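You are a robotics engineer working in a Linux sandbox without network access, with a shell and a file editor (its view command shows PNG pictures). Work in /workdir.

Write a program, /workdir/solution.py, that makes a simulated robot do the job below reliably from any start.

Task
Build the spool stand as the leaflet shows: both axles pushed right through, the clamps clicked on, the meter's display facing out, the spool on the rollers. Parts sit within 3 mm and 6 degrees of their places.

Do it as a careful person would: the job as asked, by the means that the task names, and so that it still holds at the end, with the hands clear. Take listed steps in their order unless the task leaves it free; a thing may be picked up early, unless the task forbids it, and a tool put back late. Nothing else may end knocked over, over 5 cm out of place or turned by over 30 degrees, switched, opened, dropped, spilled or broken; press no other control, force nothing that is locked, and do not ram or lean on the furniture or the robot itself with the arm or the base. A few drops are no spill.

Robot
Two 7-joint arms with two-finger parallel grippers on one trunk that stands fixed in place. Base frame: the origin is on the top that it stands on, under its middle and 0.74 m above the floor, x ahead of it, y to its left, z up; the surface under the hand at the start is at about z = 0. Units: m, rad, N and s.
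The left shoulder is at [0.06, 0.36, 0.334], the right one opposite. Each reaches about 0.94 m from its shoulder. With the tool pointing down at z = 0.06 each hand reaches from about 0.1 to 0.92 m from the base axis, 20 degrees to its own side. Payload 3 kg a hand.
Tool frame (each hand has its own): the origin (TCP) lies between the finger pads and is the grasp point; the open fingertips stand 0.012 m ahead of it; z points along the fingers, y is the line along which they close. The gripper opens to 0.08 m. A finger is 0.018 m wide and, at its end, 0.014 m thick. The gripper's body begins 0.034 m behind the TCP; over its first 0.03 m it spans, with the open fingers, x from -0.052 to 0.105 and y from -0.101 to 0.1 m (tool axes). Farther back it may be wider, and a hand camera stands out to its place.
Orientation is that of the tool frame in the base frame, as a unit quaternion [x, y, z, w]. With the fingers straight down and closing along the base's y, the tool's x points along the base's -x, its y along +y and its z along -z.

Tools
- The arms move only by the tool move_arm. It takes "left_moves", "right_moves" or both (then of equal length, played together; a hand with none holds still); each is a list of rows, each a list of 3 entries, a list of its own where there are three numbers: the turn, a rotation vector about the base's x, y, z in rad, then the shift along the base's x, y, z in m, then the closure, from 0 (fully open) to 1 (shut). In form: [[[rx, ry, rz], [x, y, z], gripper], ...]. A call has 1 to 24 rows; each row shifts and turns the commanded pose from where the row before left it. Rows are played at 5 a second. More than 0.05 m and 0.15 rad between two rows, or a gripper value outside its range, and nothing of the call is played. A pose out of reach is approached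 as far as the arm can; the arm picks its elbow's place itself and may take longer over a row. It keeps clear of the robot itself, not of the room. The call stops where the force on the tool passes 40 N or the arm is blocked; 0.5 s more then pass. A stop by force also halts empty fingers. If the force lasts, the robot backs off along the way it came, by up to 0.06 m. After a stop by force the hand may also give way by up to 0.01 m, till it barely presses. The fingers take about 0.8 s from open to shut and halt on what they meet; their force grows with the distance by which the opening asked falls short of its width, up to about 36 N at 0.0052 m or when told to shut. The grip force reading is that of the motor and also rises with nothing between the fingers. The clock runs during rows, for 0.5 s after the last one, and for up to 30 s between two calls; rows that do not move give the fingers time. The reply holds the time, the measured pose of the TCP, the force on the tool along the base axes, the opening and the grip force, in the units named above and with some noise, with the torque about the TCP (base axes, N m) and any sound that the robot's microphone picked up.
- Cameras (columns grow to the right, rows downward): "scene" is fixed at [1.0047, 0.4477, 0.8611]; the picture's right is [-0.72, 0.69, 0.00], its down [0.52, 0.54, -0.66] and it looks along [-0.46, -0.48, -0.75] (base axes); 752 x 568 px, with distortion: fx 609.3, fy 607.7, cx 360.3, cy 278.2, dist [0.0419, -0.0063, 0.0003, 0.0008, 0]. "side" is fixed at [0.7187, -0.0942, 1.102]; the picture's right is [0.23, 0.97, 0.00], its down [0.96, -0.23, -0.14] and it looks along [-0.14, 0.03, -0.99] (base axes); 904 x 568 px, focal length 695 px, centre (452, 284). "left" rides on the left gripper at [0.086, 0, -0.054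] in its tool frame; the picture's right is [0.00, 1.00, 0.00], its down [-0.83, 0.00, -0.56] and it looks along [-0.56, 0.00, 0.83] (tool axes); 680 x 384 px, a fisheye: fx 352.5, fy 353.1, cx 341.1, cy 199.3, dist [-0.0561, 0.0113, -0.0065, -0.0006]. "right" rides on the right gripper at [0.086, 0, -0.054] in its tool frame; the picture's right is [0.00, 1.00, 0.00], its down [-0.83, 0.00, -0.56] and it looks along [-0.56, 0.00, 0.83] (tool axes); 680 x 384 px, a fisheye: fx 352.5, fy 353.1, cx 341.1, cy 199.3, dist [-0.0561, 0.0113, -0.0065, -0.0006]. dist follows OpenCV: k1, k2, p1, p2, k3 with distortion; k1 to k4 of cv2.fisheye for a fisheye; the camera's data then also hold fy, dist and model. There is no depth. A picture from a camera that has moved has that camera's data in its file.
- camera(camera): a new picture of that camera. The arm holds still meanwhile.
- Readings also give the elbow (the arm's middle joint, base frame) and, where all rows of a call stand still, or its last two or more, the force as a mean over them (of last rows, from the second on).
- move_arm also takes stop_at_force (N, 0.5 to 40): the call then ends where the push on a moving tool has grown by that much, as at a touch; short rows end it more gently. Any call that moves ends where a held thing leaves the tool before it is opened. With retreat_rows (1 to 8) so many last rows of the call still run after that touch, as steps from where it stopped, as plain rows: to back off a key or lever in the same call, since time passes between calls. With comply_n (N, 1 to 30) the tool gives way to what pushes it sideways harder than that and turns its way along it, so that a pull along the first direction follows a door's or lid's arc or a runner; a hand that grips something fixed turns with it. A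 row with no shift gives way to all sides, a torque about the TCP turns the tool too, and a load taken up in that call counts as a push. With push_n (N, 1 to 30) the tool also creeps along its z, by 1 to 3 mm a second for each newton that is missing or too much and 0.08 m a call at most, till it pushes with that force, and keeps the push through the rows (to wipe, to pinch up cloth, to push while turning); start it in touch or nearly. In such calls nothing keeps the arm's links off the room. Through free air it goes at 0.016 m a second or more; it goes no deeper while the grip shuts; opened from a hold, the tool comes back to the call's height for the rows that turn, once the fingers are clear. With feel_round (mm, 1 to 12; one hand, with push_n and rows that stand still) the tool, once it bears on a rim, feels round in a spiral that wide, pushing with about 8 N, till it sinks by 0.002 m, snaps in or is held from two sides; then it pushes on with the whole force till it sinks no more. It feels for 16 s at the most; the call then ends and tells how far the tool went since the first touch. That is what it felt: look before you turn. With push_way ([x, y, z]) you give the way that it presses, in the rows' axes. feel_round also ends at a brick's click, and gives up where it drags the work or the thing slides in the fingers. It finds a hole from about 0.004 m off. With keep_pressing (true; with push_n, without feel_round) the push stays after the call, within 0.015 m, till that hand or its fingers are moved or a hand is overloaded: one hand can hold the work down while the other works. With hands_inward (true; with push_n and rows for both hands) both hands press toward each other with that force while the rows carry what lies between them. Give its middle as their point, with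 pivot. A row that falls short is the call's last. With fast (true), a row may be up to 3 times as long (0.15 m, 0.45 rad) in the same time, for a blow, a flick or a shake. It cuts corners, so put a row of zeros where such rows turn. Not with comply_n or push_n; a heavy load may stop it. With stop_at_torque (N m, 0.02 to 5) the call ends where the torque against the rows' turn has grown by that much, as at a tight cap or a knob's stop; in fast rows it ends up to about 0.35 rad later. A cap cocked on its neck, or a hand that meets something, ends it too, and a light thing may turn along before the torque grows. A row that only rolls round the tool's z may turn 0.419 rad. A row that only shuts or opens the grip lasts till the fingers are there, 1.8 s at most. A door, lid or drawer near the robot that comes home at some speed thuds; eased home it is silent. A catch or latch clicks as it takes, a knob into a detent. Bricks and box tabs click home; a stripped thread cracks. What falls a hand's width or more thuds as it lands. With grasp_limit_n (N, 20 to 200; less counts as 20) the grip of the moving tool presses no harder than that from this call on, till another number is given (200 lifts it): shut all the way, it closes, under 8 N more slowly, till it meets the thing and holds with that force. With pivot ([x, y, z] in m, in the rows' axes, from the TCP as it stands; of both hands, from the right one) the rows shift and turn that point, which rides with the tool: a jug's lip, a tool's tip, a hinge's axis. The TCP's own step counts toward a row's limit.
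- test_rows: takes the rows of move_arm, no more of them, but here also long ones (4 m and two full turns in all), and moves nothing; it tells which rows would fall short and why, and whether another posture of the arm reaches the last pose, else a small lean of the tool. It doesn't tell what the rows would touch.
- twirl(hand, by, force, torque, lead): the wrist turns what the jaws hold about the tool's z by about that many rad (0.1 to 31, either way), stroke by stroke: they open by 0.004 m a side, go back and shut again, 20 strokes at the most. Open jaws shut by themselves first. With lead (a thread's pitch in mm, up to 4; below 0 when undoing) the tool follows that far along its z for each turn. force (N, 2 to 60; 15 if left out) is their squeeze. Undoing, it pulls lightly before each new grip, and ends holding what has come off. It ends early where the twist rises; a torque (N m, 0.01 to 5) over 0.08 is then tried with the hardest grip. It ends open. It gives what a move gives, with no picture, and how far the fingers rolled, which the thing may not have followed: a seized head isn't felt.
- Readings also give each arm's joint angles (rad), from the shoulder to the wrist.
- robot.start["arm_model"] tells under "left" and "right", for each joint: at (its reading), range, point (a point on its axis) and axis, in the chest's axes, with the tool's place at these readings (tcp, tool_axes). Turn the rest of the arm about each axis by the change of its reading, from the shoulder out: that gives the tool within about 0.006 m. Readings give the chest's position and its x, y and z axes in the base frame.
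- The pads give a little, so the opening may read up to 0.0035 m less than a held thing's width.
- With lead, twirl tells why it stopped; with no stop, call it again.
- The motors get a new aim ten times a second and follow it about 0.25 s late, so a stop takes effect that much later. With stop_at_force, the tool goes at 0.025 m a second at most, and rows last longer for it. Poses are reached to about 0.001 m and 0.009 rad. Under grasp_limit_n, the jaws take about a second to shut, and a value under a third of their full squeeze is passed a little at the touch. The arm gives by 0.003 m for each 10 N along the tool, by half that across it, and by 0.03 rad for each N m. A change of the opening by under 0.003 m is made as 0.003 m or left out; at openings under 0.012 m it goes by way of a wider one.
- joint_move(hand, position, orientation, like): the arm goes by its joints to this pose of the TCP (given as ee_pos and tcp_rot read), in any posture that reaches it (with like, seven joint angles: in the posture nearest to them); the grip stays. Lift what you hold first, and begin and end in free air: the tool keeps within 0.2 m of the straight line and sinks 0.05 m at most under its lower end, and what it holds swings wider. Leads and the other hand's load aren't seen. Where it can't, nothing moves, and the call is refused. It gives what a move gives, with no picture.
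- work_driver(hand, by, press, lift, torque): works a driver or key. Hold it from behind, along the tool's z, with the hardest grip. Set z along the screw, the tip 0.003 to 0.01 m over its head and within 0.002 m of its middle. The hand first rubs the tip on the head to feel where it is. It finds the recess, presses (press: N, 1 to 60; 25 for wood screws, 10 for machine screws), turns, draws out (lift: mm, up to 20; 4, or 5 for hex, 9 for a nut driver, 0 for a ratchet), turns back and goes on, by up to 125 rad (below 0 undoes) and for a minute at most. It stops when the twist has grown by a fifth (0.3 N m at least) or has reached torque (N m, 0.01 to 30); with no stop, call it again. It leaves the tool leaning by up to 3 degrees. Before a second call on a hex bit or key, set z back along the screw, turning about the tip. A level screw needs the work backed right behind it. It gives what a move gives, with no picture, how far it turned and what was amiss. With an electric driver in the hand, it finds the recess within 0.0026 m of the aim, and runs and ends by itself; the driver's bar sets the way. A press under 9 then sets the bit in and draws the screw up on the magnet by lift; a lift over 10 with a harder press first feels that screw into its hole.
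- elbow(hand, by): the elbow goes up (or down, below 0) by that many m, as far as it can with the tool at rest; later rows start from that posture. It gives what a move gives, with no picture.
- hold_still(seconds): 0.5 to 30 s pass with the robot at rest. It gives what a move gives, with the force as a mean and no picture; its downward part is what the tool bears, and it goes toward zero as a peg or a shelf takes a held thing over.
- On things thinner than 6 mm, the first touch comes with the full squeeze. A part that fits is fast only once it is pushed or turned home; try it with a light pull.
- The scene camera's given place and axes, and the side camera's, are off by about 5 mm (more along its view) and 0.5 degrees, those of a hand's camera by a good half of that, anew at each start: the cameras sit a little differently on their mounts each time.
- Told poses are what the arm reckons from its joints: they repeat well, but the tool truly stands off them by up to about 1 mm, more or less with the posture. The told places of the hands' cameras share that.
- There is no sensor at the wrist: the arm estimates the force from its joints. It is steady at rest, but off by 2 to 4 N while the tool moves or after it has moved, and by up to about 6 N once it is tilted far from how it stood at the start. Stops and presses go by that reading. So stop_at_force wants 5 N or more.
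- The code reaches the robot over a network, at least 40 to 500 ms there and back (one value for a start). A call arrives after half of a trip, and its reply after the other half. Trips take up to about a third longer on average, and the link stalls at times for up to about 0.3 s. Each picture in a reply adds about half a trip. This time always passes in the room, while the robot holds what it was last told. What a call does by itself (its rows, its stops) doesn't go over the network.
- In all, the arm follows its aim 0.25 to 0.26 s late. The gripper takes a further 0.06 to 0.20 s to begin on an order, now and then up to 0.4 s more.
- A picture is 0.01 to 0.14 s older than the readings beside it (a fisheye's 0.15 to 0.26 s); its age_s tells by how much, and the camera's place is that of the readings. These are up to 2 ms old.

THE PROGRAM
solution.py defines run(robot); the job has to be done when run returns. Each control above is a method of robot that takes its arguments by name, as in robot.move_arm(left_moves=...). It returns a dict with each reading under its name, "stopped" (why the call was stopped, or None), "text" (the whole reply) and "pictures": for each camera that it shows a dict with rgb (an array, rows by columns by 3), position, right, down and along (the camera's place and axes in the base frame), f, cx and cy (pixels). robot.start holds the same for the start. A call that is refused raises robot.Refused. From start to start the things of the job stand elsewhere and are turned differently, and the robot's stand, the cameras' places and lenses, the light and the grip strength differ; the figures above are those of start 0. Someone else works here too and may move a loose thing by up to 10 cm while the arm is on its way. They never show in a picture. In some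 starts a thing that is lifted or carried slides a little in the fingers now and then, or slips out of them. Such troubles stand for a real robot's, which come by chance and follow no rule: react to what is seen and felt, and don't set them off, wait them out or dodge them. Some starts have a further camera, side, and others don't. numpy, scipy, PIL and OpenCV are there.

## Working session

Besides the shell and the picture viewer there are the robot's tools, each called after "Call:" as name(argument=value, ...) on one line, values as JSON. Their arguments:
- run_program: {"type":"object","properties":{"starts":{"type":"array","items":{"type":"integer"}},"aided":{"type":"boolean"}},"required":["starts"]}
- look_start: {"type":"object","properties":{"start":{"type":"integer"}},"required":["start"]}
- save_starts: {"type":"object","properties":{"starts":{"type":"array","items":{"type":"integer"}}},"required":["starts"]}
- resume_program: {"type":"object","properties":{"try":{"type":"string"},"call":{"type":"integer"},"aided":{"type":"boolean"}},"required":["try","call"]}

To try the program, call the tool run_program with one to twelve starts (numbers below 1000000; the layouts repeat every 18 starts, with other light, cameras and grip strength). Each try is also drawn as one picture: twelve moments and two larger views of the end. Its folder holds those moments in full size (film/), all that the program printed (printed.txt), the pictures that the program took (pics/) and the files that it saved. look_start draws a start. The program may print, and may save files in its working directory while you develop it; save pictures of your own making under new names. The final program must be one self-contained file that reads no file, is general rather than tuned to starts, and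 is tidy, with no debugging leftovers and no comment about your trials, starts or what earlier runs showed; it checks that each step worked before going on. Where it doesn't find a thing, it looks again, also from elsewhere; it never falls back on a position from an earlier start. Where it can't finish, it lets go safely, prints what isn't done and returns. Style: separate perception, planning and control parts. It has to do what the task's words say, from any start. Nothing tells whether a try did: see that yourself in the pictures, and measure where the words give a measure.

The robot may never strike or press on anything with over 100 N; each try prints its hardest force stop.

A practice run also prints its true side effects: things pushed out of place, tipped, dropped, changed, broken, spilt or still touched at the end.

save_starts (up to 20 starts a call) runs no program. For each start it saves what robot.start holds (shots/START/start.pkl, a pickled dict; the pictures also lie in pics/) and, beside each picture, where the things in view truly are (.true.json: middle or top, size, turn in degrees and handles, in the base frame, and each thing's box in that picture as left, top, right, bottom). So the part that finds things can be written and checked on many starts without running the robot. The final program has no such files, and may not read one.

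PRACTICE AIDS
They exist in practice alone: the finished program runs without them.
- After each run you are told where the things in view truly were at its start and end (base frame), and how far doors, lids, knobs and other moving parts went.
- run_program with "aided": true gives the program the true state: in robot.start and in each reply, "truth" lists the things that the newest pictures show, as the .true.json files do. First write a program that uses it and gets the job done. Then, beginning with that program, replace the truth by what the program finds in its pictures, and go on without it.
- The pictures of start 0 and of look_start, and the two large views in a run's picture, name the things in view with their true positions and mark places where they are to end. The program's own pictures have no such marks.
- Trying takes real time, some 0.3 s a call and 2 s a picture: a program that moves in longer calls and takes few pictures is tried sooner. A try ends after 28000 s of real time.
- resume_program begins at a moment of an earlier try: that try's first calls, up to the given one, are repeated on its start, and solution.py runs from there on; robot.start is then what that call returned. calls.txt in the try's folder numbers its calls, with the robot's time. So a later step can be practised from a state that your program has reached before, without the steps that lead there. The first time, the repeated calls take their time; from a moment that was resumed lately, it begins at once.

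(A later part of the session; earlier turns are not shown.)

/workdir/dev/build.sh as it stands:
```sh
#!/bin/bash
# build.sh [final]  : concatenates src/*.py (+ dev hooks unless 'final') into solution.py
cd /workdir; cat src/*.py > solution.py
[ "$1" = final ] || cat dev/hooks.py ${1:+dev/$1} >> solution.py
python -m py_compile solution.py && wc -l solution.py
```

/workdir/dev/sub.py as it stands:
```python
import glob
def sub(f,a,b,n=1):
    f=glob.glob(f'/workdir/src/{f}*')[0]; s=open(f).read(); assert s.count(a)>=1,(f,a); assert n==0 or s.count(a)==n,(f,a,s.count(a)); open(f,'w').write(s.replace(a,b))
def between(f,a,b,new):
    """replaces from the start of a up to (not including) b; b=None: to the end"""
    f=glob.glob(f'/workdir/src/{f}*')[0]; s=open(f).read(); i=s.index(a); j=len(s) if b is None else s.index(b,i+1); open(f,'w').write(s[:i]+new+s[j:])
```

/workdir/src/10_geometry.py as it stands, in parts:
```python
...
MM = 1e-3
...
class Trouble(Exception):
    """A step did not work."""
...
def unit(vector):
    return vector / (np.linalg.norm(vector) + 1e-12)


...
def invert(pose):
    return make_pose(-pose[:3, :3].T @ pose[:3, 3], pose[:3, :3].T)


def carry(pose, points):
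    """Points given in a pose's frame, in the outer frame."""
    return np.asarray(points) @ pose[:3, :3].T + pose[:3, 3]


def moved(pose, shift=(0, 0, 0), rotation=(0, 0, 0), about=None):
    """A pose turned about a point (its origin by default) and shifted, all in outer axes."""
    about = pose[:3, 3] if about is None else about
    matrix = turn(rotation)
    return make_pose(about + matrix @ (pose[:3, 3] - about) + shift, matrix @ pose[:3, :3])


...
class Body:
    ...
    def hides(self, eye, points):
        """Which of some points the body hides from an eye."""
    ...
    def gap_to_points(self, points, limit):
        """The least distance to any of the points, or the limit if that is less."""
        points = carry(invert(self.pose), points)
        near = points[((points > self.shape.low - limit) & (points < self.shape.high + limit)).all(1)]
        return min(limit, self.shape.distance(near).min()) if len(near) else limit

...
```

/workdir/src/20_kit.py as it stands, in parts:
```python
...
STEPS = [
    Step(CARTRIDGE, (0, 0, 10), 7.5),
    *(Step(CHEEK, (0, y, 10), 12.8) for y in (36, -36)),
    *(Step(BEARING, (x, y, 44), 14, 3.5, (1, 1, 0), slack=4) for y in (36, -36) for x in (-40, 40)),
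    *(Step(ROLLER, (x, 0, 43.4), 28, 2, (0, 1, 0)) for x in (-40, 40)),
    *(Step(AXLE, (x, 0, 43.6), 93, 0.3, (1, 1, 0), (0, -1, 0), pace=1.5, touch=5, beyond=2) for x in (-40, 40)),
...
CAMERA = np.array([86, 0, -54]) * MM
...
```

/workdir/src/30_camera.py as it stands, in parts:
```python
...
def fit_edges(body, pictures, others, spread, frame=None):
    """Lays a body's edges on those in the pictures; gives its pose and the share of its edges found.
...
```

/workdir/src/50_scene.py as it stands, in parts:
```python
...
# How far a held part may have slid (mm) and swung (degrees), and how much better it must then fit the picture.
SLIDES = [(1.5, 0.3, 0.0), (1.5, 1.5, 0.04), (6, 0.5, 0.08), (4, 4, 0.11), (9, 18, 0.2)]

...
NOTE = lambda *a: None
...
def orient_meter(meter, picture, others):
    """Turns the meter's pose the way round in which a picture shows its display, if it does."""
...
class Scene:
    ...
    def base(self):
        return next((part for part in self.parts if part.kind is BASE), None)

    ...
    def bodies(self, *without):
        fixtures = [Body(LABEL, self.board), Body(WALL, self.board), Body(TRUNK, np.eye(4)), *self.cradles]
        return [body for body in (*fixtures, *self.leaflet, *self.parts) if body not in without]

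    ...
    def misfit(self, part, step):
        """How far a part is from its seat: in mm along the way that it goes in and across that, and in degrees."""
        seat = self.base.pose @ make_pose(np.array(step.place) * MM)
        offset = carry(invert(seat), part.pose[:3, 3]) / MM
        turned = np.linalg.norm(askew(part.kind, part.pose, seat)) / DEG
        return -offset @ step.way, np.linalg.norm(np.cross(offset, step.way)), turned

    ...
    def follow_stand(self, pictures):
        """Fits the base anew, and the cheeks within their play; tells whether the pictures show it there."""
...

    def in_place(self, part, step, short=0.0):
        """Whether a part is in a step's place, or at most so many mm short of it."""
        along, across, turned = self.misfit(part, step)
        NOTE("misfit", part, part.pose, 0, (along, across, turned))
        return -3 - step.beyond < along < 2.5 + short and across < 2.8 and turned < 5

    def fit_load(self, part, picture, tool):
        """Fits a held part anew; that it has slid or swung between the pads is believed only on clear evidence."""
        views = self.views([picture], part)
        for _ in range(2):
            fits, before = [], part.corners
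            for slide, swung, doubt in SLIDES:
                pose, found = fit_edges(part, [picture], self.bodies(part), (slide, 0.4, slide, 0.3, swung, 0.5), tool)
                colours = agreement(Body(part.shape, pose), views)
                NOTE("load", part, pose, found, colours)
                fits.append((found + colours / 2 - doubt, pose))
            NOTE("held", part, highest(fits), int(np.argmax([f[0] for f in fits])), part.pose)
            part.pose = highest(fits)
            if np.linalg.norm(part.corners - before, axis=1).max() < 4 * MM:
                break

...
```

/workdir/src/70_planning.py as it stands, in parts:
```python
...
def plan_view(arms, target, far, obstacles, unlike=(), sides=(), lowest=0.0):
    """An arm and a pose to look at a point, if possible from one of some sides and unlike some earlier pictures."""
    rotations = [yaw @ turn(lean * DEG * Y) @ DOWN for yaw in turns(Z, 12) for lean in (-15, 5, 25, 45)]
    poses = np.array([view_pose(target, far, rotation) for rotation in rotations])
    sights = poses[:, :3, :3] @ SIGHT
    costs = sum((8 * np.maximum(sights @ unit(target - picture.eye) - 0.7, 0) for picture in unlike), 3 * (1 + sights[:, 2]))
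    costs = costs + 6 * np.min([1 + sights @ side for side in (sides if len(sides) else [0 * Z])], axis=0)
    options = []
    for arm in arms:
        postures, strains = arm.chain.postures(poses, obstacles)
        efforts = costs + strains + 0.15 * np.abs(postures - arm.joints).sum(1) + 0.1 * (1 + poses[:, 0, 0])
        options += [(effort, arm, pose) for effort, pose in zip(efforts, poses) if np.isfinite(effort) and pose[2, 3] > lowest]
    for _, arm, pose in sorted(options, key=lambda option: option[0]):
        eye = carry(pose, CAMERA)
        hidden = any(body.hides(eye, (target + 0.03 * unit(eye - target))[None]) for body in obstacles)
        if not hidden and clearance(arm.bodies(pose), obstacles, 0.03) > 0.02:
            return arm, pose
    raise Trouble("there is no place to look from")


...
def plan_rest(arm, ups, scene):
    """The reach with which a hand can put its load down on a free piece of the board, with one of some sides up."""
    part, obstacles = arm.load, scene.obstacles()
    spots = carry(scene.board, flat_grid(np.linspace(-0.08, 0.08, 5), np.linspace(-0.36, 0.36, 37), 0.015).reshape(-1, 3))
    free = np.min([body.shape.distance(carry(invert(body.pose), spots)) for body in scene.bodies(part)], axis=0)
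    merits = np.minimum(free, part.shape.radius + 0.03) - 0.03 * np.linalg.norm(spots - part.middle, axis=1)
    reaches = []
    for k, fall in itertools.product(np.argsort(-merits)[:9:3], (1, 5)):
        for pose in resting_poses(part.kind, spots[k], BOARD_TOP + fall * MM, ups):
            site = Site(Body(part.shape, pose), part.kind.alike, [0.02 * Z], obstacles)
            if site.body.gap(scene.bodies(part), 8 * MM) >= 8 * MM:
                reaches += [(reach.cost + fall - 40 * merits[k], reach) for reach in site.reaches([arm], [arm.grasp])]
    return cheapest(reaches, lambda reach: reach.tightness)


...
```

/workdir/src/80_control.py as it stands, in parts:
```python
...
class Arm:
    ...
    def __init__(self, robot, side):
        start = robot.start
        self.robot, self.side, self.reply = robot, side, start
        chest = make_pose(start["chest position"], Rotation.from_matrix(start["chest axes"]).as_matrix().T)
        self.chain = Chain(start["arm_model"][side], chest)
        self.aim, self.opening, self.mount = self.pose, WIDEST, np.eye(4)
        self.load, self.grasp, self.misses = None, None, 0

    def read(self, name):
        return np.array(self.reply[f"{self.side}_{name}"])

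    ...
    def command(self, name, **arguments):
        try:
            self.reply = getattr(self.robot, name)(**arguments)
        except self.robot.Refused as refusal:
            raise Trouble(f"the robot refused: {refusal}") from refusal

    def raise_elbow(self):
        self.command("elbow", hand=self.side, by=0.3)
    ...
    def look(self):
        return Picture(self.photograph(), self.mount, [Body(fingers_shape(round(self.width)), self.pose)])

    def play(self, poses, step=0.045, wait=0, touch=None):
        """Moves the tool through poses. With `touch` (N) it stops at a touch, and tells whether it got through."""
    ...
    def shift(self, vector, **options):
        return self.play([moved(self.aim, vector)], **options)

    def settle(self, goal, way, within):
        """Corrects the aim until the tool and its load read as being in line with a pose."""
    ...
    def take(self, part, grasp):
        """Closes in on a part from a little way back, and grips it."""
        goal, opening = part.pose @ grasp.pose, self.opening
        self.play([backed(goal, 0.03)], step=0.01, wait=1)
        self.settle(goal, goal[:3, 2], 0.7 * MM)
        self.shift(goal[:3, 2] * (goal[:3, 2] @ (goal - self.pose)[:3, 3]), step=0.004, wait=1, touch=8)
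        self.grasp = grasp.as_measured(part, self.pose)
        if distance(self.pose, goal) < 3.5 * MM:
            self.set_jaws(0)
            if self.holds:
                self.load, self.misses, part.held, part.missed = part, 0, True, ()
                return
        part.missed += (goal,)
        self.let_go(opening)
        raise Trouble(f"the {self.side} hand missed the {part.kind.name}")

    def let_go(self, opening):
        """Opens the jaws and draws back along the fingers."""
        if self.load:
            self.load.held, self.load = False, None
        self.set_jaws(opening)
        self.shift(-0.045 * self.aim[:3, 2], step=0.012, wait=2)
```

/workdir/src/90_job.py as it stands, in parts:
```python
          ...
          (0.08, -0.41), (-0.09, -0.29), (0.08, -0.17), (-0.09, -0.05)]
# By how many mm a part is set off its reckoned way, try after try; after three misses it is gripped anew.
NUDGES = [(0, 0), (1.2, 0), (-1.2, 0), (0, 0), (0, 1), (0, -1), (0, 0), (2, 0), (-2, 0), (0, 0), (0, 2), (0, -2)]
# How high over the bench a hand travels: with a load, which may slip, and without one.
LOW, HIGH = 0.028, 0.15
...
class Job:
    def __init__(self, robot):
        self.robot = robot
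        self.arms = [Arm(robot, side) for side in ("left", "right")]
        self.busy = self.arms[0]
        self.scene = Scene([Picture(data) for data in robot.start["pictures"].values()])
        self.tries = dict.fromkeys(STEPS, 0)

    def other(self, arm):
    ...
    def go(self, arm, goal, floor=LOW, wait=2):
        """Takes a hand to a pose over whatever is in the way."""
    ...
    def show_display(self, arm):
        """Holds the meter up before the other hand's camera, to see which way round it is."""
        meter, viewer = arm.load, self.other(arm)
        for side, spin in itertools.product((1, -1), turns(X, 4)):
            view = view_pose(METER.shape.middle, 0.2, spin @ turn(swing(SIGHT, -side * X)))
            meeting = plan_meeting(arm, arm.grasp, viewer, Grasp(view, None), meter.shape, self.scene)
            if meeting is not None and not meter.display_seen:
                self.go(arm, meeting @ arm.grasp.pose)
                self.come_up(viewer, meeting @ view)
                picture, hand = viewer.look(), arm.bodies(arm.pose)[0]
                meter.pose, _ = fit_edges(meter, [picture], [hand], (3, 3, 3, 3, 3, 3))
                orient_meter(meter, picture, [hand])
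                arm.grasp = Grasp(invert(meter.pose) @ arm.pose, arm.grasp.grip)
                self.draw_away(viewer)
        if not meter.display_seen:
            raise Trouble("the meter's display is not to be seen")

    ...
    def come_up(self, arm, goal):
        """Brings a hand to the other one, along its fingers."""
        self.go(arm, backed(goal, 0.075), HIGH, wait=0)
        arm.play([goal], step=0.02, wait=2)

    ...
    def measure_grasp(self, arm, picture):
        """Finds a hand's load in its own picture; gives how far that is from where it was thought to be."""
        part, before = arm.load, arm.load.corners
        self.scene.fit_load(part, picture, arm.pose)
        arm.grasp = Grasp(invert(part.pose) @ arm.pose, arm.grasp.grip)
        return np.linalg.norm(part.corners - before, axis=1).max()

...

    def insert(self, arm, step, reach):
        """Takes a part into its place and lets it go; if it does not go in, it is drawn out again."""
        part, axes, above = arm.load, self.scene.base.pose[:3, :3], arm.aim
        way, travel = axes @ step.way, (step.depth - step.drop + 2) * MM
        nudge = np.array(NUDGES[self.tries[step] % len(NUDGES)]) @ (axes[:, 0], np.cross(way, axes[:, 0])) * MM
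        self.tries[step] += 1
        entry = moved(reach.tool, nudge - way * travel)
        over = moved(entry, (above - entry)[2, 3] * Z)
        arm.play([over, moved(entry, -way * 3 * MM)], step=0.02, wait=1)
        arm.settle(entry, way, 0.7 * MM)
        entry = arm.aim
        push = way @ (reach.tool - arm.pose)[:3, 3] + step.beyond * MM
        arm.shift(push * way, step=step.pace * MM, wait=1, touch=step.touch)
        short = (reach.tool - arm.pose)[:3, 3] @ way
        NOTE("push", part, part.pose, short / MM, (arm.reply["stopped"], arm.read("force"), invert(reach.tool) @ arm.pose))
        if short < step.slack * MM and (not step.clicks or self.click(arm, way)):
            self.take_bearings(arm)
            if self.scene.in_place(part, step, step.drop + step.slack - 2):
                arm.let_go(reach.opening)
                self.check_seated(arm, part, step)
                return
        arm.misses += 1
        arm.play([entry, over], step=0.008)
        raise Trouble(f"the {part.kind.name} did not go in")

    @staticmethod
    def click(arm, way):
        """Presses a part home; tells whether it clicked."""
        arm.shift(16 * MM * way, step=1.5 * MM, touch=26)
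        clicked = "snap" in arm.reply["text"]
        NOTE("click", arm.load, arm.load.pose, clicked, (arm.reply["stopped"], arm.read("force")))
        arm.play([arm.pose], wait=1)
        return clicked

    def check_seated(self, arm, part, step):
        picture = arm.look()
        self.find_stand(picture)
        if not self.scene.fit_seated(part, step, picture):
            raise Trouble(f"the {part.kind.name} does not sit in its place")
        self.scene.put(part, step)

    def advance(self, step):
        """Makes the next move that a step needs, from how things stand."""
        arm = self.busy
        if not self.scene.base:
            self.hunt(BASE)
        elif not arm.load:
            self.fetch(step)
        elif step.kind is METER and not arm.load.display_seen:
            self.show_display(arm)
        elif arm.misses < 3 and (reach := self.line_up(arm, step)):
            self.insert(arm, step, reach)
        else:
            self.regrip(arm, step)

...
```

View /tmp/s.png

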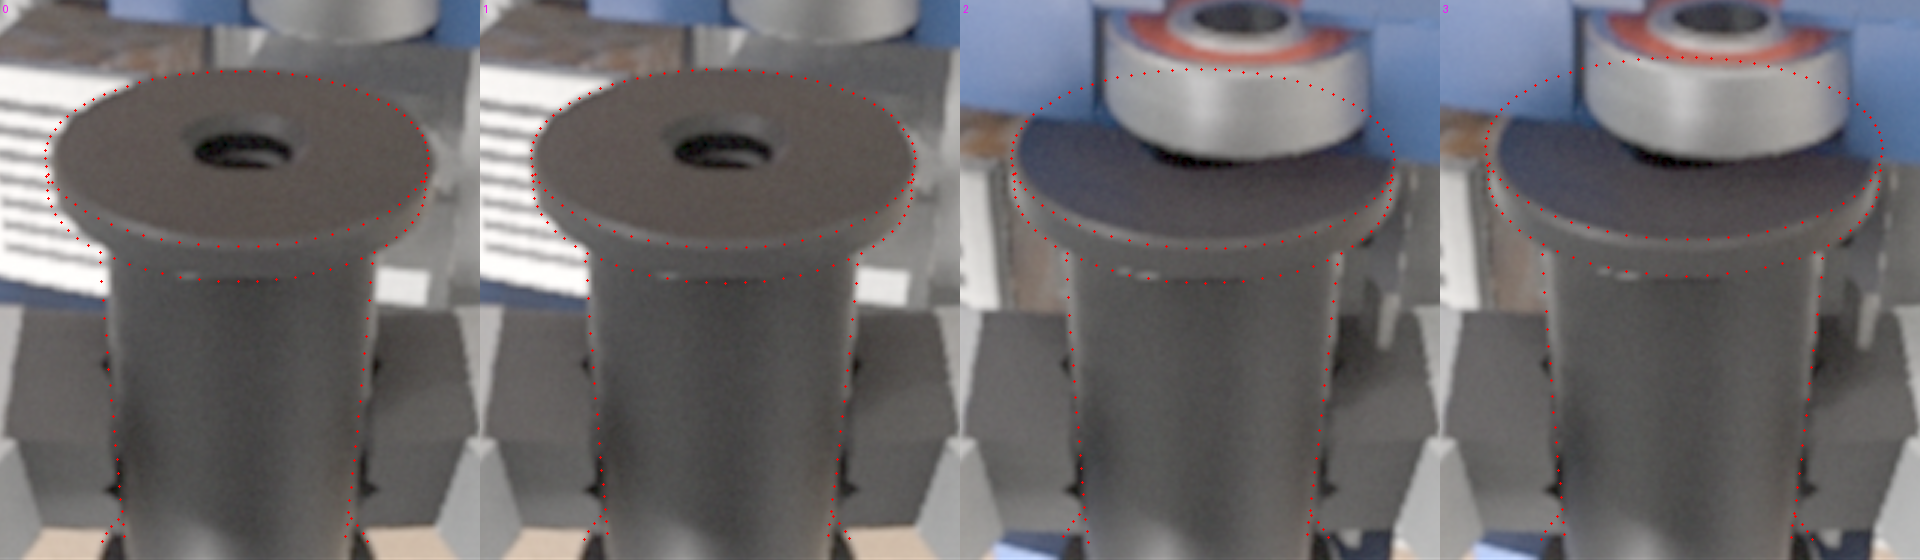

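```bash
cd /workdir; export OMP_NUM_THREADS=1; python - <<'E'
import sys; sys.path.insert(0,'dev')
from sub import *
between('90','# By how many mm a part is set off','# How high over','''# By how many mm a part is set off its reckoned way, try after try, after each look; then it is gripped anew.
NUDGES = np.array([[(0, 0), (1.2, 0), (-1.2, 0), (0, 1.2), (0, -1.2)],
                   [(0, 0), (1.3, 1.3), (-1.3, -1.3), (1.3, -1.3), (-1.3, 1.3)]])
''')
sub('90','''        self.tries = dict.fromkeys(STEPS, 0)
''','')
between('90','    def insert(self','    def check_seated','''    def insert(self, arm, step, reach):
        """Takes a part into its place and lets it go; if it does not go in, it is drawn out again."""
        part, axes = arm.load, self.scene.base.pose[:3, :3]
        way = axes @ step.way
        entry = moved(reach.tool, -way * (step.depth - step.drop + 2) * MM)
        over = moved(entry, (arm.aim - entry)[2, 3] * Z)
        arm.play([over, moved(entry, -way * 3 * MM)], step=0.02, wait=1)
        for nudge in NUDGES[arm.misses] @ (axes[:, 0], np.cross(way, axes[:, 0])) * MM:
            arm.settle(moved(entry, nudge), way, 0.6 * MM)
            outside = arm.aim
            arrived = self.push(arm, step, reach.tool, way)
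            if arrived and (step.clicks or self.followed(arm, step)):
                arm.let_go(reach.opening)
                return self.check_seated(arm, part, step)
            arm.play([outside], step=0.008, wait=1)
            if arrived:
                break
        arm.misses += 1
        arm.play([over], step=0.02)
        raise Trouble(f"the {part.kind.name} did not go in")

    @staticmethod
    def push(arm, step, goal, way):
        """Pushes a part along its way; tells whether the hand got to its goal, and the part clicked if it has to."""
        def short():
            return way @ (goal - arm.pose)[:3, 3] / MM

        arm.shift((short() + step.beyond) * MM * way, step=step.pace * MM, wait=1, touch=step.touch)
        NOTE("push", arm.load, arm.load.pose, short(), (arm.reply["stopped"], arm.read("force"), invert(goal) @ arm.pose))
        if not step.clicks:
            return short() < step.slack
        if short() < step.slack:
            arm.shift(16 * MM * way, step=1.5 * MM, touch=26)
            NOTE("click", arm.load, arm.load.pose, arm.clicked, (arm.reply["stopped"], arm.read("force")))
            arm.play([arm.pose], wait=1)
        return arm.clicked

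    def followed(self, arm, step):
        """Whether a part has gone into its place with the hand, and has not been pushed back between the pads."""
        picture = arm.look()
        self.scene.follow_stand([picture])
        self.scene.fit_load(arm.load, picture, arm.pose)
        return self.scene.in_place(arm.load, step, step.drop + step.slack)

''')
sub('90','arm.misses < 3 and','arm.misses < len(NUDGES) and')
between('50','    def in_place(self','    def fit_load','''    def in_place(self, part, step, leeway=0.0):
        """Whether a part is in a step's place, give or take so many mm more than a picture can tell."""
        along, across, turned = self.misfit(part, step)
        NOTE("misfit", part, part.pose, 0, (along, across, turned))
        return abs(along) < 2.8 + leeway + step.beyond * (along < 0) and across < 2.8 + leeway / 2 and turned < 5

''')
sub('50','SLIDES = [(1.5, 0.3, 0.0), (1.5, 1.5, 0.04)','SLIDES = [(1, 0.3, 0.0), (1.5, 1.5, 0.04)')
sub('80','''        self.load, self.grasp, self.misses = None, None, 0
''','''        self.load, self.grasp, self.misses, self.clicked = None, None, 0, False
''')
sub('80','''            raise Trouble(f"the robot refused: {refusal}") from refusal
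''','''            raise Trouble(f"the robot refused: {refusal}") from refusal
        self.clicked |= "snap" in self.reply["text"]
''')
sub('80','''                self.load, self.misses, part.held, part.missed = part, 0, True, ()
''','''                self.load, self.misses, self.clicked = part, 0, False
                part.held, part.missed = True, ()
''')
sub('90','''                self.go(arm, meeting @ arm.grasp.pose)
                self.come_up(viewer, meeting @ view)
                picture, hand = viewer.look(), arm.bodies(arm.pose)[0]
                meter.pose, _ = fit_edges(meter, [picture], [hand], (3, 3, 3, 3, 3, 3))
                orient_meter(meter, picture, [hand])
''','''                self.go(arm, meeting @ arm.grasp.pose)
                self.measure_grasp(arm, arm.look())
                self.come_up(viewer, meeting @ view)
                orient_meter(meter, viewer.look(), arm.bodies(arm.pose)[:1])
''')
sub('70','[:9:3], (1, 5)):','[:9:3], (1, 5, 15)):')
sub('70','''    for _, arm, pose in sorted(options, key=lambda option: option[0]):
        eye = carry(pose, CAMERA)
        hidden = any(body.hides(eye, (target + 0.03 * unit(eye - target))[None]) for body in obstacles)
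''','''    screens = [body for body in obstacles if body.gap_to_points(target[None], MM) > 0]
    for _, arm, pose in sorted(options, key=lambda option: option[0]):
        eye = carry(pose, CAMERA)
        hidden = any(body.hides(eye, (target + 0.03 * unit(eye - target))[None]) for body in screens)
''')
E
dev/build.sh; python dev/notes.py 024_start3 -p 411
```

```text
1994 solution.py
```

View /tmp/s.png

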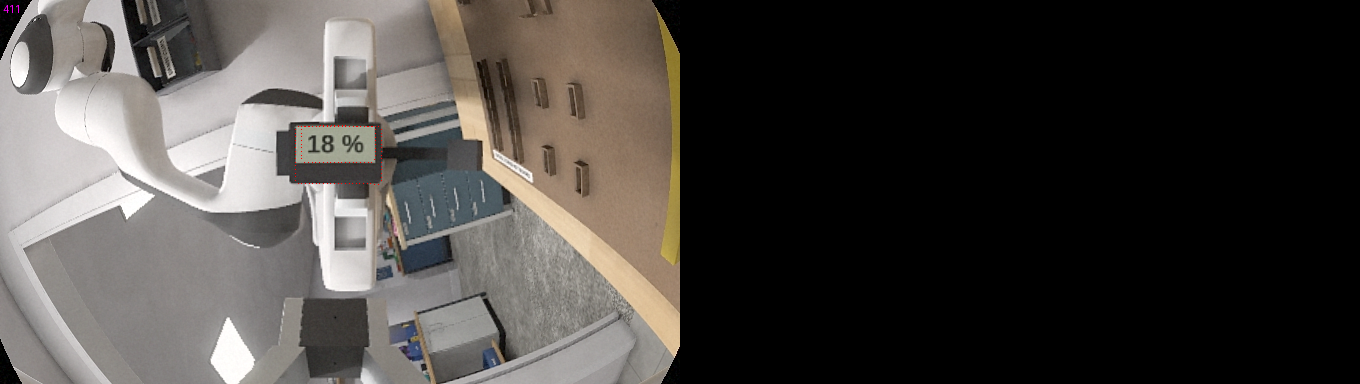

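Call:
run_program(starts=[1,10], aided=true)

```text
start 1: the program ran to its end; ended at 836 s after 458 calls; force stops 0; side effects: none; picture: runs/025_start1/film.png
truly, at the start (base frame, m): side cheek middle [0.55, -0.405, 0.027], turned 90.0 degrees; side cheek middle [0.55, -0.343, 0.027], turned 90.0 degrees; red bearing middle [0.589, -0.265, 0.019], turned 0.0 degrees; red bearing middle [0.589, -0.205, 0.019], turned 0.0 degrees; red bearing middle [0.519, -0.265, 0.019], turned 0.0 degrees; red bearing middle [0.519, -0.205, 0.019], turned 0.0 degrees; flanged roller middle [0.429, -0.235, 0.026], turned 0.0 degrees; knobbed axle middle [0.594, 0.222, 0.021], turned 0.0 degrees; flanged roller middle [0.359, -0.235, 0.026], turned 0.0 degrees; knobbed axle middle [0.534, 0.222, 0.021], turned 0.0 degrees; desiccant cartridge middle [0.57, -0.135, 0.022], turned 90.0 degrees; humidity meter middle [0.638, 0.439, 0.022], turned 65.0 degrees; filament guide middle [0.42, -0.135, 0.048], turned 90.0 degrees; sample spool middle [0.41, 0.32, 0.08], turned -137.0 degrees; bearing clamp middle [0.395, -0.405, 0.022], turned 90.0 degrees; bearing clamp middle [0.395, -0.343, 0.022], turned 90.0 degrees
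truly, at the end (base frame, m): side cheek middle [0.5, -0.046, 0.036], turned 90.0 degrees; side cheek middle [0.5, 0.026, 0.036], turned 90.0 degrees; red bearing middle [0.54, -0.047, 0.052], turned 0.0 degrees; red bearing middle [0.54, 0.026, 0.052], turned 0.0 degrees; red bearing middle [0.459, -0.046, 0.052], turned -1.0 degrees; red bearing middle [0.459, 0.026, 0.052], turned -1.0 degrees; flanged roller middle [0.459, -0.01, 0.051], turned 0.0 degrees; knobbed axle middle [0.54, -0.006, 0.051], turned 0.0 degrees; flanged roller middle [0.54, -0.01, 0.051], turned 2.0 degrees; knobbed axle middle [0.459, -0.006, 0.051], turned -1.0 degrees; desiccant cartridge middle [0.5, -0.01, 0.032], turned 90.0 degrees; humidity meter middle [0.583, -0.01, 0.034], turned 90.0 degrees; filament guide middle [0.415, -0.01, 0.058], turned 91.0 degrees; sample spool middle [0.5, -0.01, 0.122], turned 1.0 degrees; bearing clamp middle [0.5, -0.046, 0.058], turned 90.0 degrees; bearing clamp middle [0.5, 0.026, 0.058], turned 90.0 degrees
meter: the meter did not go in
calls 458 pics 94 cpu 85

start 10: the program ran to its end; ended at 751 s after 409 calls; force stops 0; side effects: none; picture: runs/025_start10/film.png
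truly, at the start (base frame, m): side cheek middle [0.55, -0.405, 0.027], turned 90.0 degrees; side cheek middle [0.55, -0.343, 0.027], turned 90.0 degrees; red bearing middle [0.589, -0.265, 0.019], turned 0.0 degrees; red bearing middle [0.589, -0.205, 0.019], turned 0.0 degrees; red bearing middle [0.519, -0.265, 0.019], turned 0.0 degrees; red bearing middle [0.519, -0.205, 0.019], turned 0.0 degrees; flanged roller middle [0.429, -0.235, 0.026], turned 0.0 degrees; knobbed axle middle [0.594, 0.222, 0.021], turned 0.0 degrees; flanged roller middle [0.359, -0.235, 0.026], turned 0.0 degrees; knobbed axle middle [0.534, 0.222, 0.021], turned 0.0 degrees; desiccant cartridge middle [0.57, -0.135, 0.022], turned 90.0 degrees; humidity meter middle [0.564, 0.455, 0.007], turned 175.0 degrees; filament guide middle [0.42, -0.135, 0.048], turned 90.0 degrees; sample spool middle [0.41, 0.32, 0.08], turned -142.0 degrees; bearing clamp middle [0.395, -0.405, 0.022], turned 90.0 degrees; bearing clamp middle [0.395, -0.343, 0.022], turned 90.0 degrees
truly, at the end (base frame, m): side cheek middle [0.5, -0.046, 0.037], turned 90.0 degrees; side cheek middle [0.5, 0.026, 0.037], turned 90.0 degrees; red bearing middle [0.541, -0.046, 0.052], turned 0.0 degrees; red bearing middle [0.54, 0.026, 0.052], turned 0.0 degrees; red bearing middle [0.461, -0.046, 0.052], turned 0.0 degrees; red bearing middle [0.46, 0.026, 0.052], turned 0.0 degrees; flanged roller middle [0.46, -0.011, 0.051], turned 0.0 degrees; knobbed axle middle [0.54, -0.007, 0.051], turned 0.0 degrees; flanged roller middle [0.54, -0.011, 0.051], turned 0.0 degrees; knobbed axle middle [0.46, -0.007, 0.051], turned 0.0 degrees; desiccant cartridge middle [0.5, -0.01, 0.032], turned 90.0 degrees; humidity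 meter middle [0.583, -0.01, 0.034], turned 90.0 degrees; filament guide middle [0.415, -0.01, 0.058], turned 90.0 degrees; sample spool middle [0.499, 0.065, 0.077], turned 52.0 degrees; bearing clamp middle [0.5, -0.046, 0.058], turned 90.0 degrees; bearing clamp middle [0.5, 0.026, 0.058], turned 90.0 degrees
meter: the meter slipped out of the hand
meter: the meter did not go in
spool: the spool slipped out of the hand
le "solution.py", line 1687, in hunt
    if scene.search(kind, self.look_round(part.middle * (1, 1, 0), 0.3)):
       ~~~~~~~~~~~~^^^^^^^^^^^^^^^^^^^^^^^^^^^^^^^^^^^^^^^^^^^^^^^^^^^^^
  File "solution.py", line 956, in search
    poses = self.candidates(kind, pictures, self.missing(kind)) if self.missing(kind) else []
            ~~~~~~~~~~~~~~~^^^^^^^^^^^^^^^^^^^^^^^^^^^^^^^^^^^^
  File "solution.py", line 926, in candidates
    for place in likely_places(kind, views, self.board, 2 * count + 4):
                 ~~~~~~~~~~~~~^^^^^^^^^^^^^^^^^^^^^^^^^^^^^^^^^^^^^^^^
  File "solution.py", line 760, in likely_places
    likeness = cv2.morphologyEx(likeness, cv2.MORPH_TOPHAT, too_big) * covers(BENCH, board, grid)
               ~~~~~~~~~~~~~~~~~~~~~~~~~~~~~~~~~~~~~~~~~~~~~~~~~~~~~~^~~~~~~~~~~~~~~~~~~~~~~~~~~~
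ValueError: operands could not be broadcast together with shapes (4,1) (475,248) 

calls 409 pics 92 cpu 82
```

```bash
cd /workdir && wc -l src/* && cat dev/build.sh && ls runs | tail -20 && cat src/90_job*
```

```text
  251 src/10_geometry.py
  211 src/20_kit.py
  130 src/30_camera.py
  204 src/40_search.py
  313 src/50_scene.py
   66 src/60_kinematics.py
  281 src/70_planning.py
  137 src/80_control.py
  364 src/90_job.py
 1957 total
#!/bin/bash
# build.sh [final]  : concatenates src/*.py (+ dev hooks unless 'final') into solution.py
cd /workdir; cat src/*.py > solution.py
[ "$1" = final ] || cat dev/hooks.py ${1:+dev/$1} >> solution.py
python -m py_compile solution.py && wc -l solution.py
015_start3
015_start6
015_start8
015_start9
016_start0
017_start0
018_start0
019_start0
020_start0
020_start4
021_start0
021_start4
022_start0
022_start3
023_start0
023_start3
024_start0
024_start3
025_start1
025_start10


# ---------------------------------------------------------------------------------------------
# The job
# ---------------------------------------------------------------------------------------------

# Where on the board the hands look to see all of the bench.
SURVEY = [(-0.09, 0.05), (0.08, 0.17), (-0.09, 0.29), (0.08, 0.41),
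          (0.08, -0.41), (-0.09, -0.29), (0.08, -0.17), (-0.09, -0.05)]
# By how many mm a part is set off its reckoned way, try after try, after each look; then it is gripped anew.
NUDGES = np.array([[(0, 0), (1.2, 0), (-1.2, 0), (0, 1.2), (0, -1.2)],
                   [(0, 0), (1.3, 1.3), (-1.3, -1.3), (1.3, -1.3), (-1.3, 1.3)]])
# How high over the bench a hand travels: with a load, which may slip, and without one.
LOW, HIGH = 0.028, 0.15
# How many moves a step may take before the job is given up.
PATIENCE = 14


class Job:
    def __init__(self, robot):
        self.robot = robot
        self.arms = [Arm(robot, side) for side in ("left", "right")]
        self.busy = self.arms[0]
        self.scene = Scene([Picture(data) for data in robot.start["pictures"].values()])

    def other(self, arm):
        return self.arms[arm is self.arms[0]]

    def go(self, arm, goal, floor=LOW, wait=2):
        """Takes a hand to a pose over whatever is in the way."""
        obstacles = self.scene.obstacles()
        postures, strains = arm.chain.postures(goal[None], obstacles)
        if not np.isfinite(strains[0]):
            raise Trouble(f"the {arm.side} arm can't reach there")
        arm.play(plan_route(arm, goal, postures[0], obstacles, floor), wait=wait)
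        if abs(arm.joints[2]) > abs(postures[0, 2]) + 0.3:
            arm.raise_elbow()
        NOTE("go", None, goal, 0, (postures[0], arm.joints))

    def park(self, arm):
        self.go(arm, make_pose((0.48, 0.42 if arm.side == "left" else -0.40, 0.33), DOWN), HIGH, wait=0)

    def take_turn(self, arm):
        """Clears the other hand away to its own side."""
        if arm is not self.busy:
            self.park(self.busy)
        self.busy = arm

    # Looking

    def look_at(self, target, far, arms=None, **wishes):
        """A picture of a point from above, by an empty hand."""
        arms = [arm for arm in arms or self.arms if not arm.load]
        arm, pose = plan_view(arms, target, far, self.scene.obstacles(), **wishes)
        self.take_turn(arm)
        self.go(arm, pose, HIGH)
        return arm.look()

    def survey(self):
        """Looks the bench over with both hands, and finds out how their cameras sit."""
        shots = {arm: [(self.robot.start["pictures"][arm.side], tool_at_start(self.robot, arm.side))] for arm in self.arms}
        for x, y in SURVEY:
            target = carry(self.scene.board, (x, y, 0))
            for arm in self.arms[::1 if y > 0 else -1]:
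                try:
                    _, pose = plan_view([arm], target, 0.41, self.scene.obstacles(), lowest=0.28)
                except Trouble:
                    continue
                self.take_turn(arm)
                arm.opening = WIDEST
                self.go(arm, pose, HIGH)
                shots[arm].append((arm.photograph(), arm.pose))
                break
        pictures = []
        for arm in self.arms:
            arm.mount = find_mount(shots[arm])
            NOTE("mount", None, arm.mount, 0, arm.side)
            pictures += [Picture(data, arm.mount, [Body(fingers_shape(WIDEST), tool)]) for data, tool in shots[arm][1:]]
        self.scene.search_all(pictures)
        return pictures

    def look_round(self, place, far):
        """Pictures of a place from two sides."""
        pictures = []
        with contextlib.suppress(Trouble):
            for _ in range(2):
                pictures.append(self.look_at(place, far, unlike=pictures))
        return pictures

    def hunt(self, kind):
        """Looks for a missing part: near where it was last, or else anywhere on the bench."""
        scene, missing = self.scene, self.scene.missing(kind)
        for part in [part for part in scene.lost if part.kind is kind][-1:]:
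            if scene.search(kind, self.look_round(part.middle * (1, 1, 0), 0.3)):
                return
        views = scene.views(self.survey())
        for place in likely_places(kind, views, scene.board, 5):
            if scene.missing(kind) == missing:
                scene.search(kind, self.look_round(place, 0.25))

    def find_stand(self, picture):
        """Finds the stand in a picture or, if it has moved out of that, in pictures from elsewhere."""
        scene = self.scene
        if not scene.follow_stand([picture]):
            if not scene.search_stand([picture]):
                scene.search_stand(self.look_round(scene.base.middle, 0.35))
            raise Trouble("the stand is not where it was")

    def see_display(self, meter, picture):
        """Looks at both faces of the meter, as far as they can be seen, until its display shows."""
        orient_meter(meter, picture, self.scene.bodies(meter))
        for facing in (meter.pose[:3, 0], -meter.pose[:3, 0]):
            if not meter.display_seen and abs(facing[2]) < 0.7:
                picture = self.look_at(meter.middle, 0.22, sides=[facing])
                self.scene.confirm(meter, [picture], 3)
                orient_meter(meter, picture, self.scene.bodies(meter))

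    def show_display(self, arm):
        """Holds the meter up before the other hand's camera, to see which way round it is."""
        meter, viewer = arm.load, self.other(arm)
        for side, spin in itertools.product((1, -1), turns(X, 4)):
            view = view_pose(METER.shape.middle, 0.2, spin @ turn(swing(SIGHT, -side * X)))
            meeting = plan_meeting(arm, arm.grasp, viewer, Grasp(view, None), meter.shape, self.scene)
            if meeting is not None and not meter.display_seen:
                self.go(arm, meeting @ arm.grasp.pose)
                self.measure_grasp(arm, arm.look())
                self.come_up(viewer, meeting @ view)
                orient_meter(meter, viewer.look(), arm.bodies(arm.pose)[:1])
                arm.grasp = Grasp(invert(meter.pose) @ arm.pose, arm.grasp.grip)
                self.draw_away(viewer)
        if not meter.display_seen:
            raise Trouble("the meter's display is not to be seen")

    # Handling

    def plan_pick(self, part, step):
        picks = pick_reaches(self.arms, part, self.scene)
        seats = seat_site(part, step, self.scene).reaches(self.arms, grasps_of(part.kind))
        reach = plan_direct(picks, seats)
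        with contextlib.suppress(NoPlan):
            reach = reach or plan_handover(picks, seats, part.shape, self.scene)[0]
        reach = reach or easiest(picks)
        if not reach:
            raise NoPlan("there is no way to take hold of it")
        return reach

    def look_over(self, part, step):
        """A picture of a part from the side on which a jaw will touch it, if that can be told."""
        far = 0.22 + part.shape.radius
        try:
            reach = self.plan_pick(part, step)
            picture = self.look_at(part.middle, far, [reach.arm], sides=np.outer(SIGNS, reach.tool[:3, 1]), lowest=HIGH)
        except Trouble:
            picture = self.look_at(part.middle, far, lowest=HIGH)
        self.scene.confirm(part, [picture], 4)
        return picture

    def fetch(self, step):
        """Picks up the nearest part for a step, unless that turns out to sit in one of its places already."""
        scene = self.scene
        if scene.missing(step.kind):
            self.hunt(step.kind)
        if not scene.loose(step.kind):
            raise Trouble(f"no {step.kind.name} is to be seen")
        part = min(scene.loose(step.kind), key=lambda part: distance(part.pose, scene.seat(step)))
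        overview, viewer = self.look_over(part, step), self.busy
        if part.kind is METER:
            self.see_display(part, overview)
        for other in STEPS:
            if other.kind is part.kind and not other.clicks and not self.done(other) and scene.in_place(part, other):
                scene.put(part, other)
                return
        reach = self.plan_pick(part, step)
        arm, planned = reach.arm, part.pose
        self.take_turn(arm)
        arm.opening = reach.opening
        self.go(arm, backed(reach.tool, 0.045), LOW if arm is viewer else HIGH)
        scene.confirm(part, [overview, arm.look()], 2.5)
        if distance(planned, part.pose) > 8 * MM:
            raise Trouble(f"the {part.kind.name} has moved")
        way_out = scene.way_out(part)
        arm.take(part, reach.grasp)
        arm.shift(way_out, step=0.008)

    def set_down(self, arm, reach):
        """Lowers the load on to the board and lets it go."""
        self.go(arm, moved(reach.tool, 0.03 * Z))
        arm.shift(-0.018 * Z, step=0.01)
        arm.shift(-0.015 * Z, step=1.5 * MM, touch=6)
        arm.let_go(reach.opening)

    def regrip(self, arm, step):
        """Gets the load out of a grasp that does not serve: by standing it on the board, or by way of the other hand."""
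        reach = plan_rest(arm, [Z], self.scene)
        if not reach:
            with contextlib.suppress(NoPlan):
                return self.hand_over(arm, step)
        reach = reach or plan_rest(arm, arm.load.kind.rests, self.scene)
        if not reach:
            raise Trouble("there is no place to put it down")
        self.set_down(arm, reach)

    def come_up(self, arm, goal):
        """Brings a hand to the other one, along its fingers."""
        self.go(arm, backed(goal, 0.075), HIGH, wait=0)
        arm.play([goal], step=0.02, wait=2)

    def draw_away(self, arm):
        arm.shift(-0.075 * arm.aim[:3, 2], step=0.03)
        self.park(arm)

    def hand_over(self, giver, step):
        """Passes a part to the other hand, in a grasp with which that one can seat it."""
        part, taker = giver.load, self.other(giver)
        holding = Reach(giver, giver.grasp, giver.pose, 0.0, None)
        seats = seat_site(part, step, self.scene).reaches([taker], grasps_of(part.kind))
        _, reach, meeting = plan_handover([holding], seats, part.shape, self.scene)
        self.go(giver, meeting @ giver.grasp.pose)
        if self.measure_grasp(giver, giver.look()) > 2.5 * MM:
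            return
        taker.opening = opening_for(reach.grasp.grip, 6)
        self.come_up(taker, backed(part.pose @ reach.grasp.pose, 0.045))
        try:
            part.pose, found = fit_edges(part, [taker.look()], giver.bodies(giver.pose)[:1], (2, 2, 2, 1, 1, 1))
            NOTE("hand", part, part.pose, found, 0)
            taker.take(part, reach.grasp)
        except Trouble:
            self.draw_away(taker)
            raise
        giver.load = None
        giver.let_go(opening_for(giver.grasp.grip, 6))
        self.draw_away(giver)
        self.busy = taker

    def measure_grasp(self, arm, picture):
        """Finds a hand's load in its own picture; gives how far that is from where it was thought to be."""
        part, before = arm.load, arm.load.corners
        self.scene.fit_load(part, picture, arm.pose)
        arm.grasp = Grasp(invert(part.pose) @ arm.pose, arm.grasp.grip)
        return np.linalg.norm(part.corners - before, axis=1).max()

    def take_bearings(self, arm):
        """Finds the stand and the hand's load in one picture."""
        picture = arm.look()
        self.find_stand(picture)
        self.measure_grasp(arm, picture)

    def line_up(self, arm, step):
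        """Holds a part over its place; gives the reach that seats it, or None if the hand's grasp has none."""
        for count in range(5):
            reach = plan_seat(arm, step, self.scene)
            view = reach and moved(reach.tool, step.rise * Z)
            if not reach or count and distance(view, arm.pose) < 8 * MM and angle(view, arm.pose) < 5 * DEG:
                return reach
            self.go(arm, view)
            self.take_bearings(arm)
        raise Trouble("the part does not stay put in the hand")

    def insert(self, arm, step, reach):
        """Takes a part into its place and lets it go; if it does not go in, it is drawn out again."""
        part, axes = arm.load, self.scene.base.pose[:3, :3]
        way = axes @ step.way
        entry = moved(reach.tool, -way * (step.depth - step.drop + 2) * MM)
        over = moved(entry, (arm.aim - entry)[2, 3] * Z)
        arm.play([over, moved(entry, -way * 3 * MM)], step=0.02, wait=1)
        for nudge in NUDGES[arm.misses] @ (axes[:, 0], np.cross(way, axes[:, 0])) * MM:
            arm.settle(moved(entry, nudge), way, 0.6 * MM)
            outside = arm.aim
            arrived = self.push(arm, step, reach.tool, way)
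            if arrived and (step.clicks or self.followed(arm, step)):
                arm.let_go(reach.opening)
                return self.check_seated(arm, part, step)
            arm.play([outside], step=0.008, wait=1)
            if arrived:
                break
        arm.misses += 1
        arm.play([over], step=0.02)
        raise Trouble(f"the {part.kind.name} did not go in")

    @staticmethod
    def push(arm, step, goal, way):
        """Pushes a part along its way; tells whether the hand got to its goal, and the part clicked if it has to."""
        def short():
            return way @ (goal - arm.pose)[:3, 3] / MM

        arm.shift((short() + step.beyond) * MM * way, step=step.pace * MM, wait=1, touch=step.touch)
        NOTE("push", arm.load, arm.load.pose, short(), (arm.reply["stopped"], arm.read("force"), invert(goal) @ arm.pose))
        if not step.clicks:
            return short() < step.slack
        if short() < step.slack:
            arm.shift(16 * MM * way, step=1.5 * MM, touch=26)
            NOTE("click", arm.load, arm.load.pose, arm.clicked, (arm.reply["stopped"], arm.read("force")))
            arm.play([arm.pose], wait=1)
        return arm.clicked

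    def followed(self, arm, step):
        """Whether a part has gone into its place with the hand, and has not been pushed back between the pads."""
        picture = arm.look()
        self.scene.follow_stand([picture])
        self.scene.fit_load(arm.load, picture, arm.pose)
        return self.scene.in_place(arm.load, step, step.drop + step.slack)

    def check_seated(self, arm, part, step):
        picture = arm.look()
        self.find_stand(picture)
        if not self.scene.fit_seated(part, step, picture):
            raise Trouble(f"the {part.kind.name} does not sit in its place")
        self.scene.put(part, step)

    def advance(self, step):
        """Makes the next move that a step needs, from how things stand."""
        arm = self.busy
        if not self.scene.base:
            self.hunt(BASE)
        elif not arm.load:
            self.fetch(step)
        elif step.kind is METER and not arm.load.display_seen:
            self.show_display(arm)
        elif arm.misses < len(NUDGES) and (reach := self.line_up(arm, step)):
            self.insert(arm, step, reach)
        else:
            self.regrip(arm, step)

    def done(self, step):
        return any(part.step is step for part in self.scene.parts)

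    def carry_out(self, step):
        for _ in range(PATIENCE):
            try:
                self.advance(step)
            except Trouble as trouble:
                print(f"{step.kind.name}: {trouble}")
                NOTE("trouble", None, None, 0, str(trouble))
                if isinstance(trouble, Slip):
                    self.scene.forget(trouble.part)
            if self.done(step):
                return
        raise Trouble(f"the {step.kind.name} could not be put in")

    def build(self):
        self.survey()
        for kind in filter(self.scene.missing, KINDS):
            self.hunt(kind)
        for step in STEPS:
            while not self.done(step):
                self.carry_out(step)

    def stand_back(self):
        """Puts down what is held, and takes the hands away."""
        for arm in sorted(self.arms, key=lambda arm: arm is not self.busy):
            with contextlib.suppress(Trouble):
                if arm.load and (reach := plan_rest(arm, arm.load.kind.rests, self.scene)):
                    self.set_down(arm, reach)
            with contextlib.suppress(Trouble):
                self.park(arm)


def run(robot):
    job = Job(robot)
    try:
        job.build()
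    except Trouble as trouble:
        print(f"Stopped: {trouble}. Not done:", ", ".join(step.kind.name for step in STEPS if not job.done(step)))
    job.stand_back()
```

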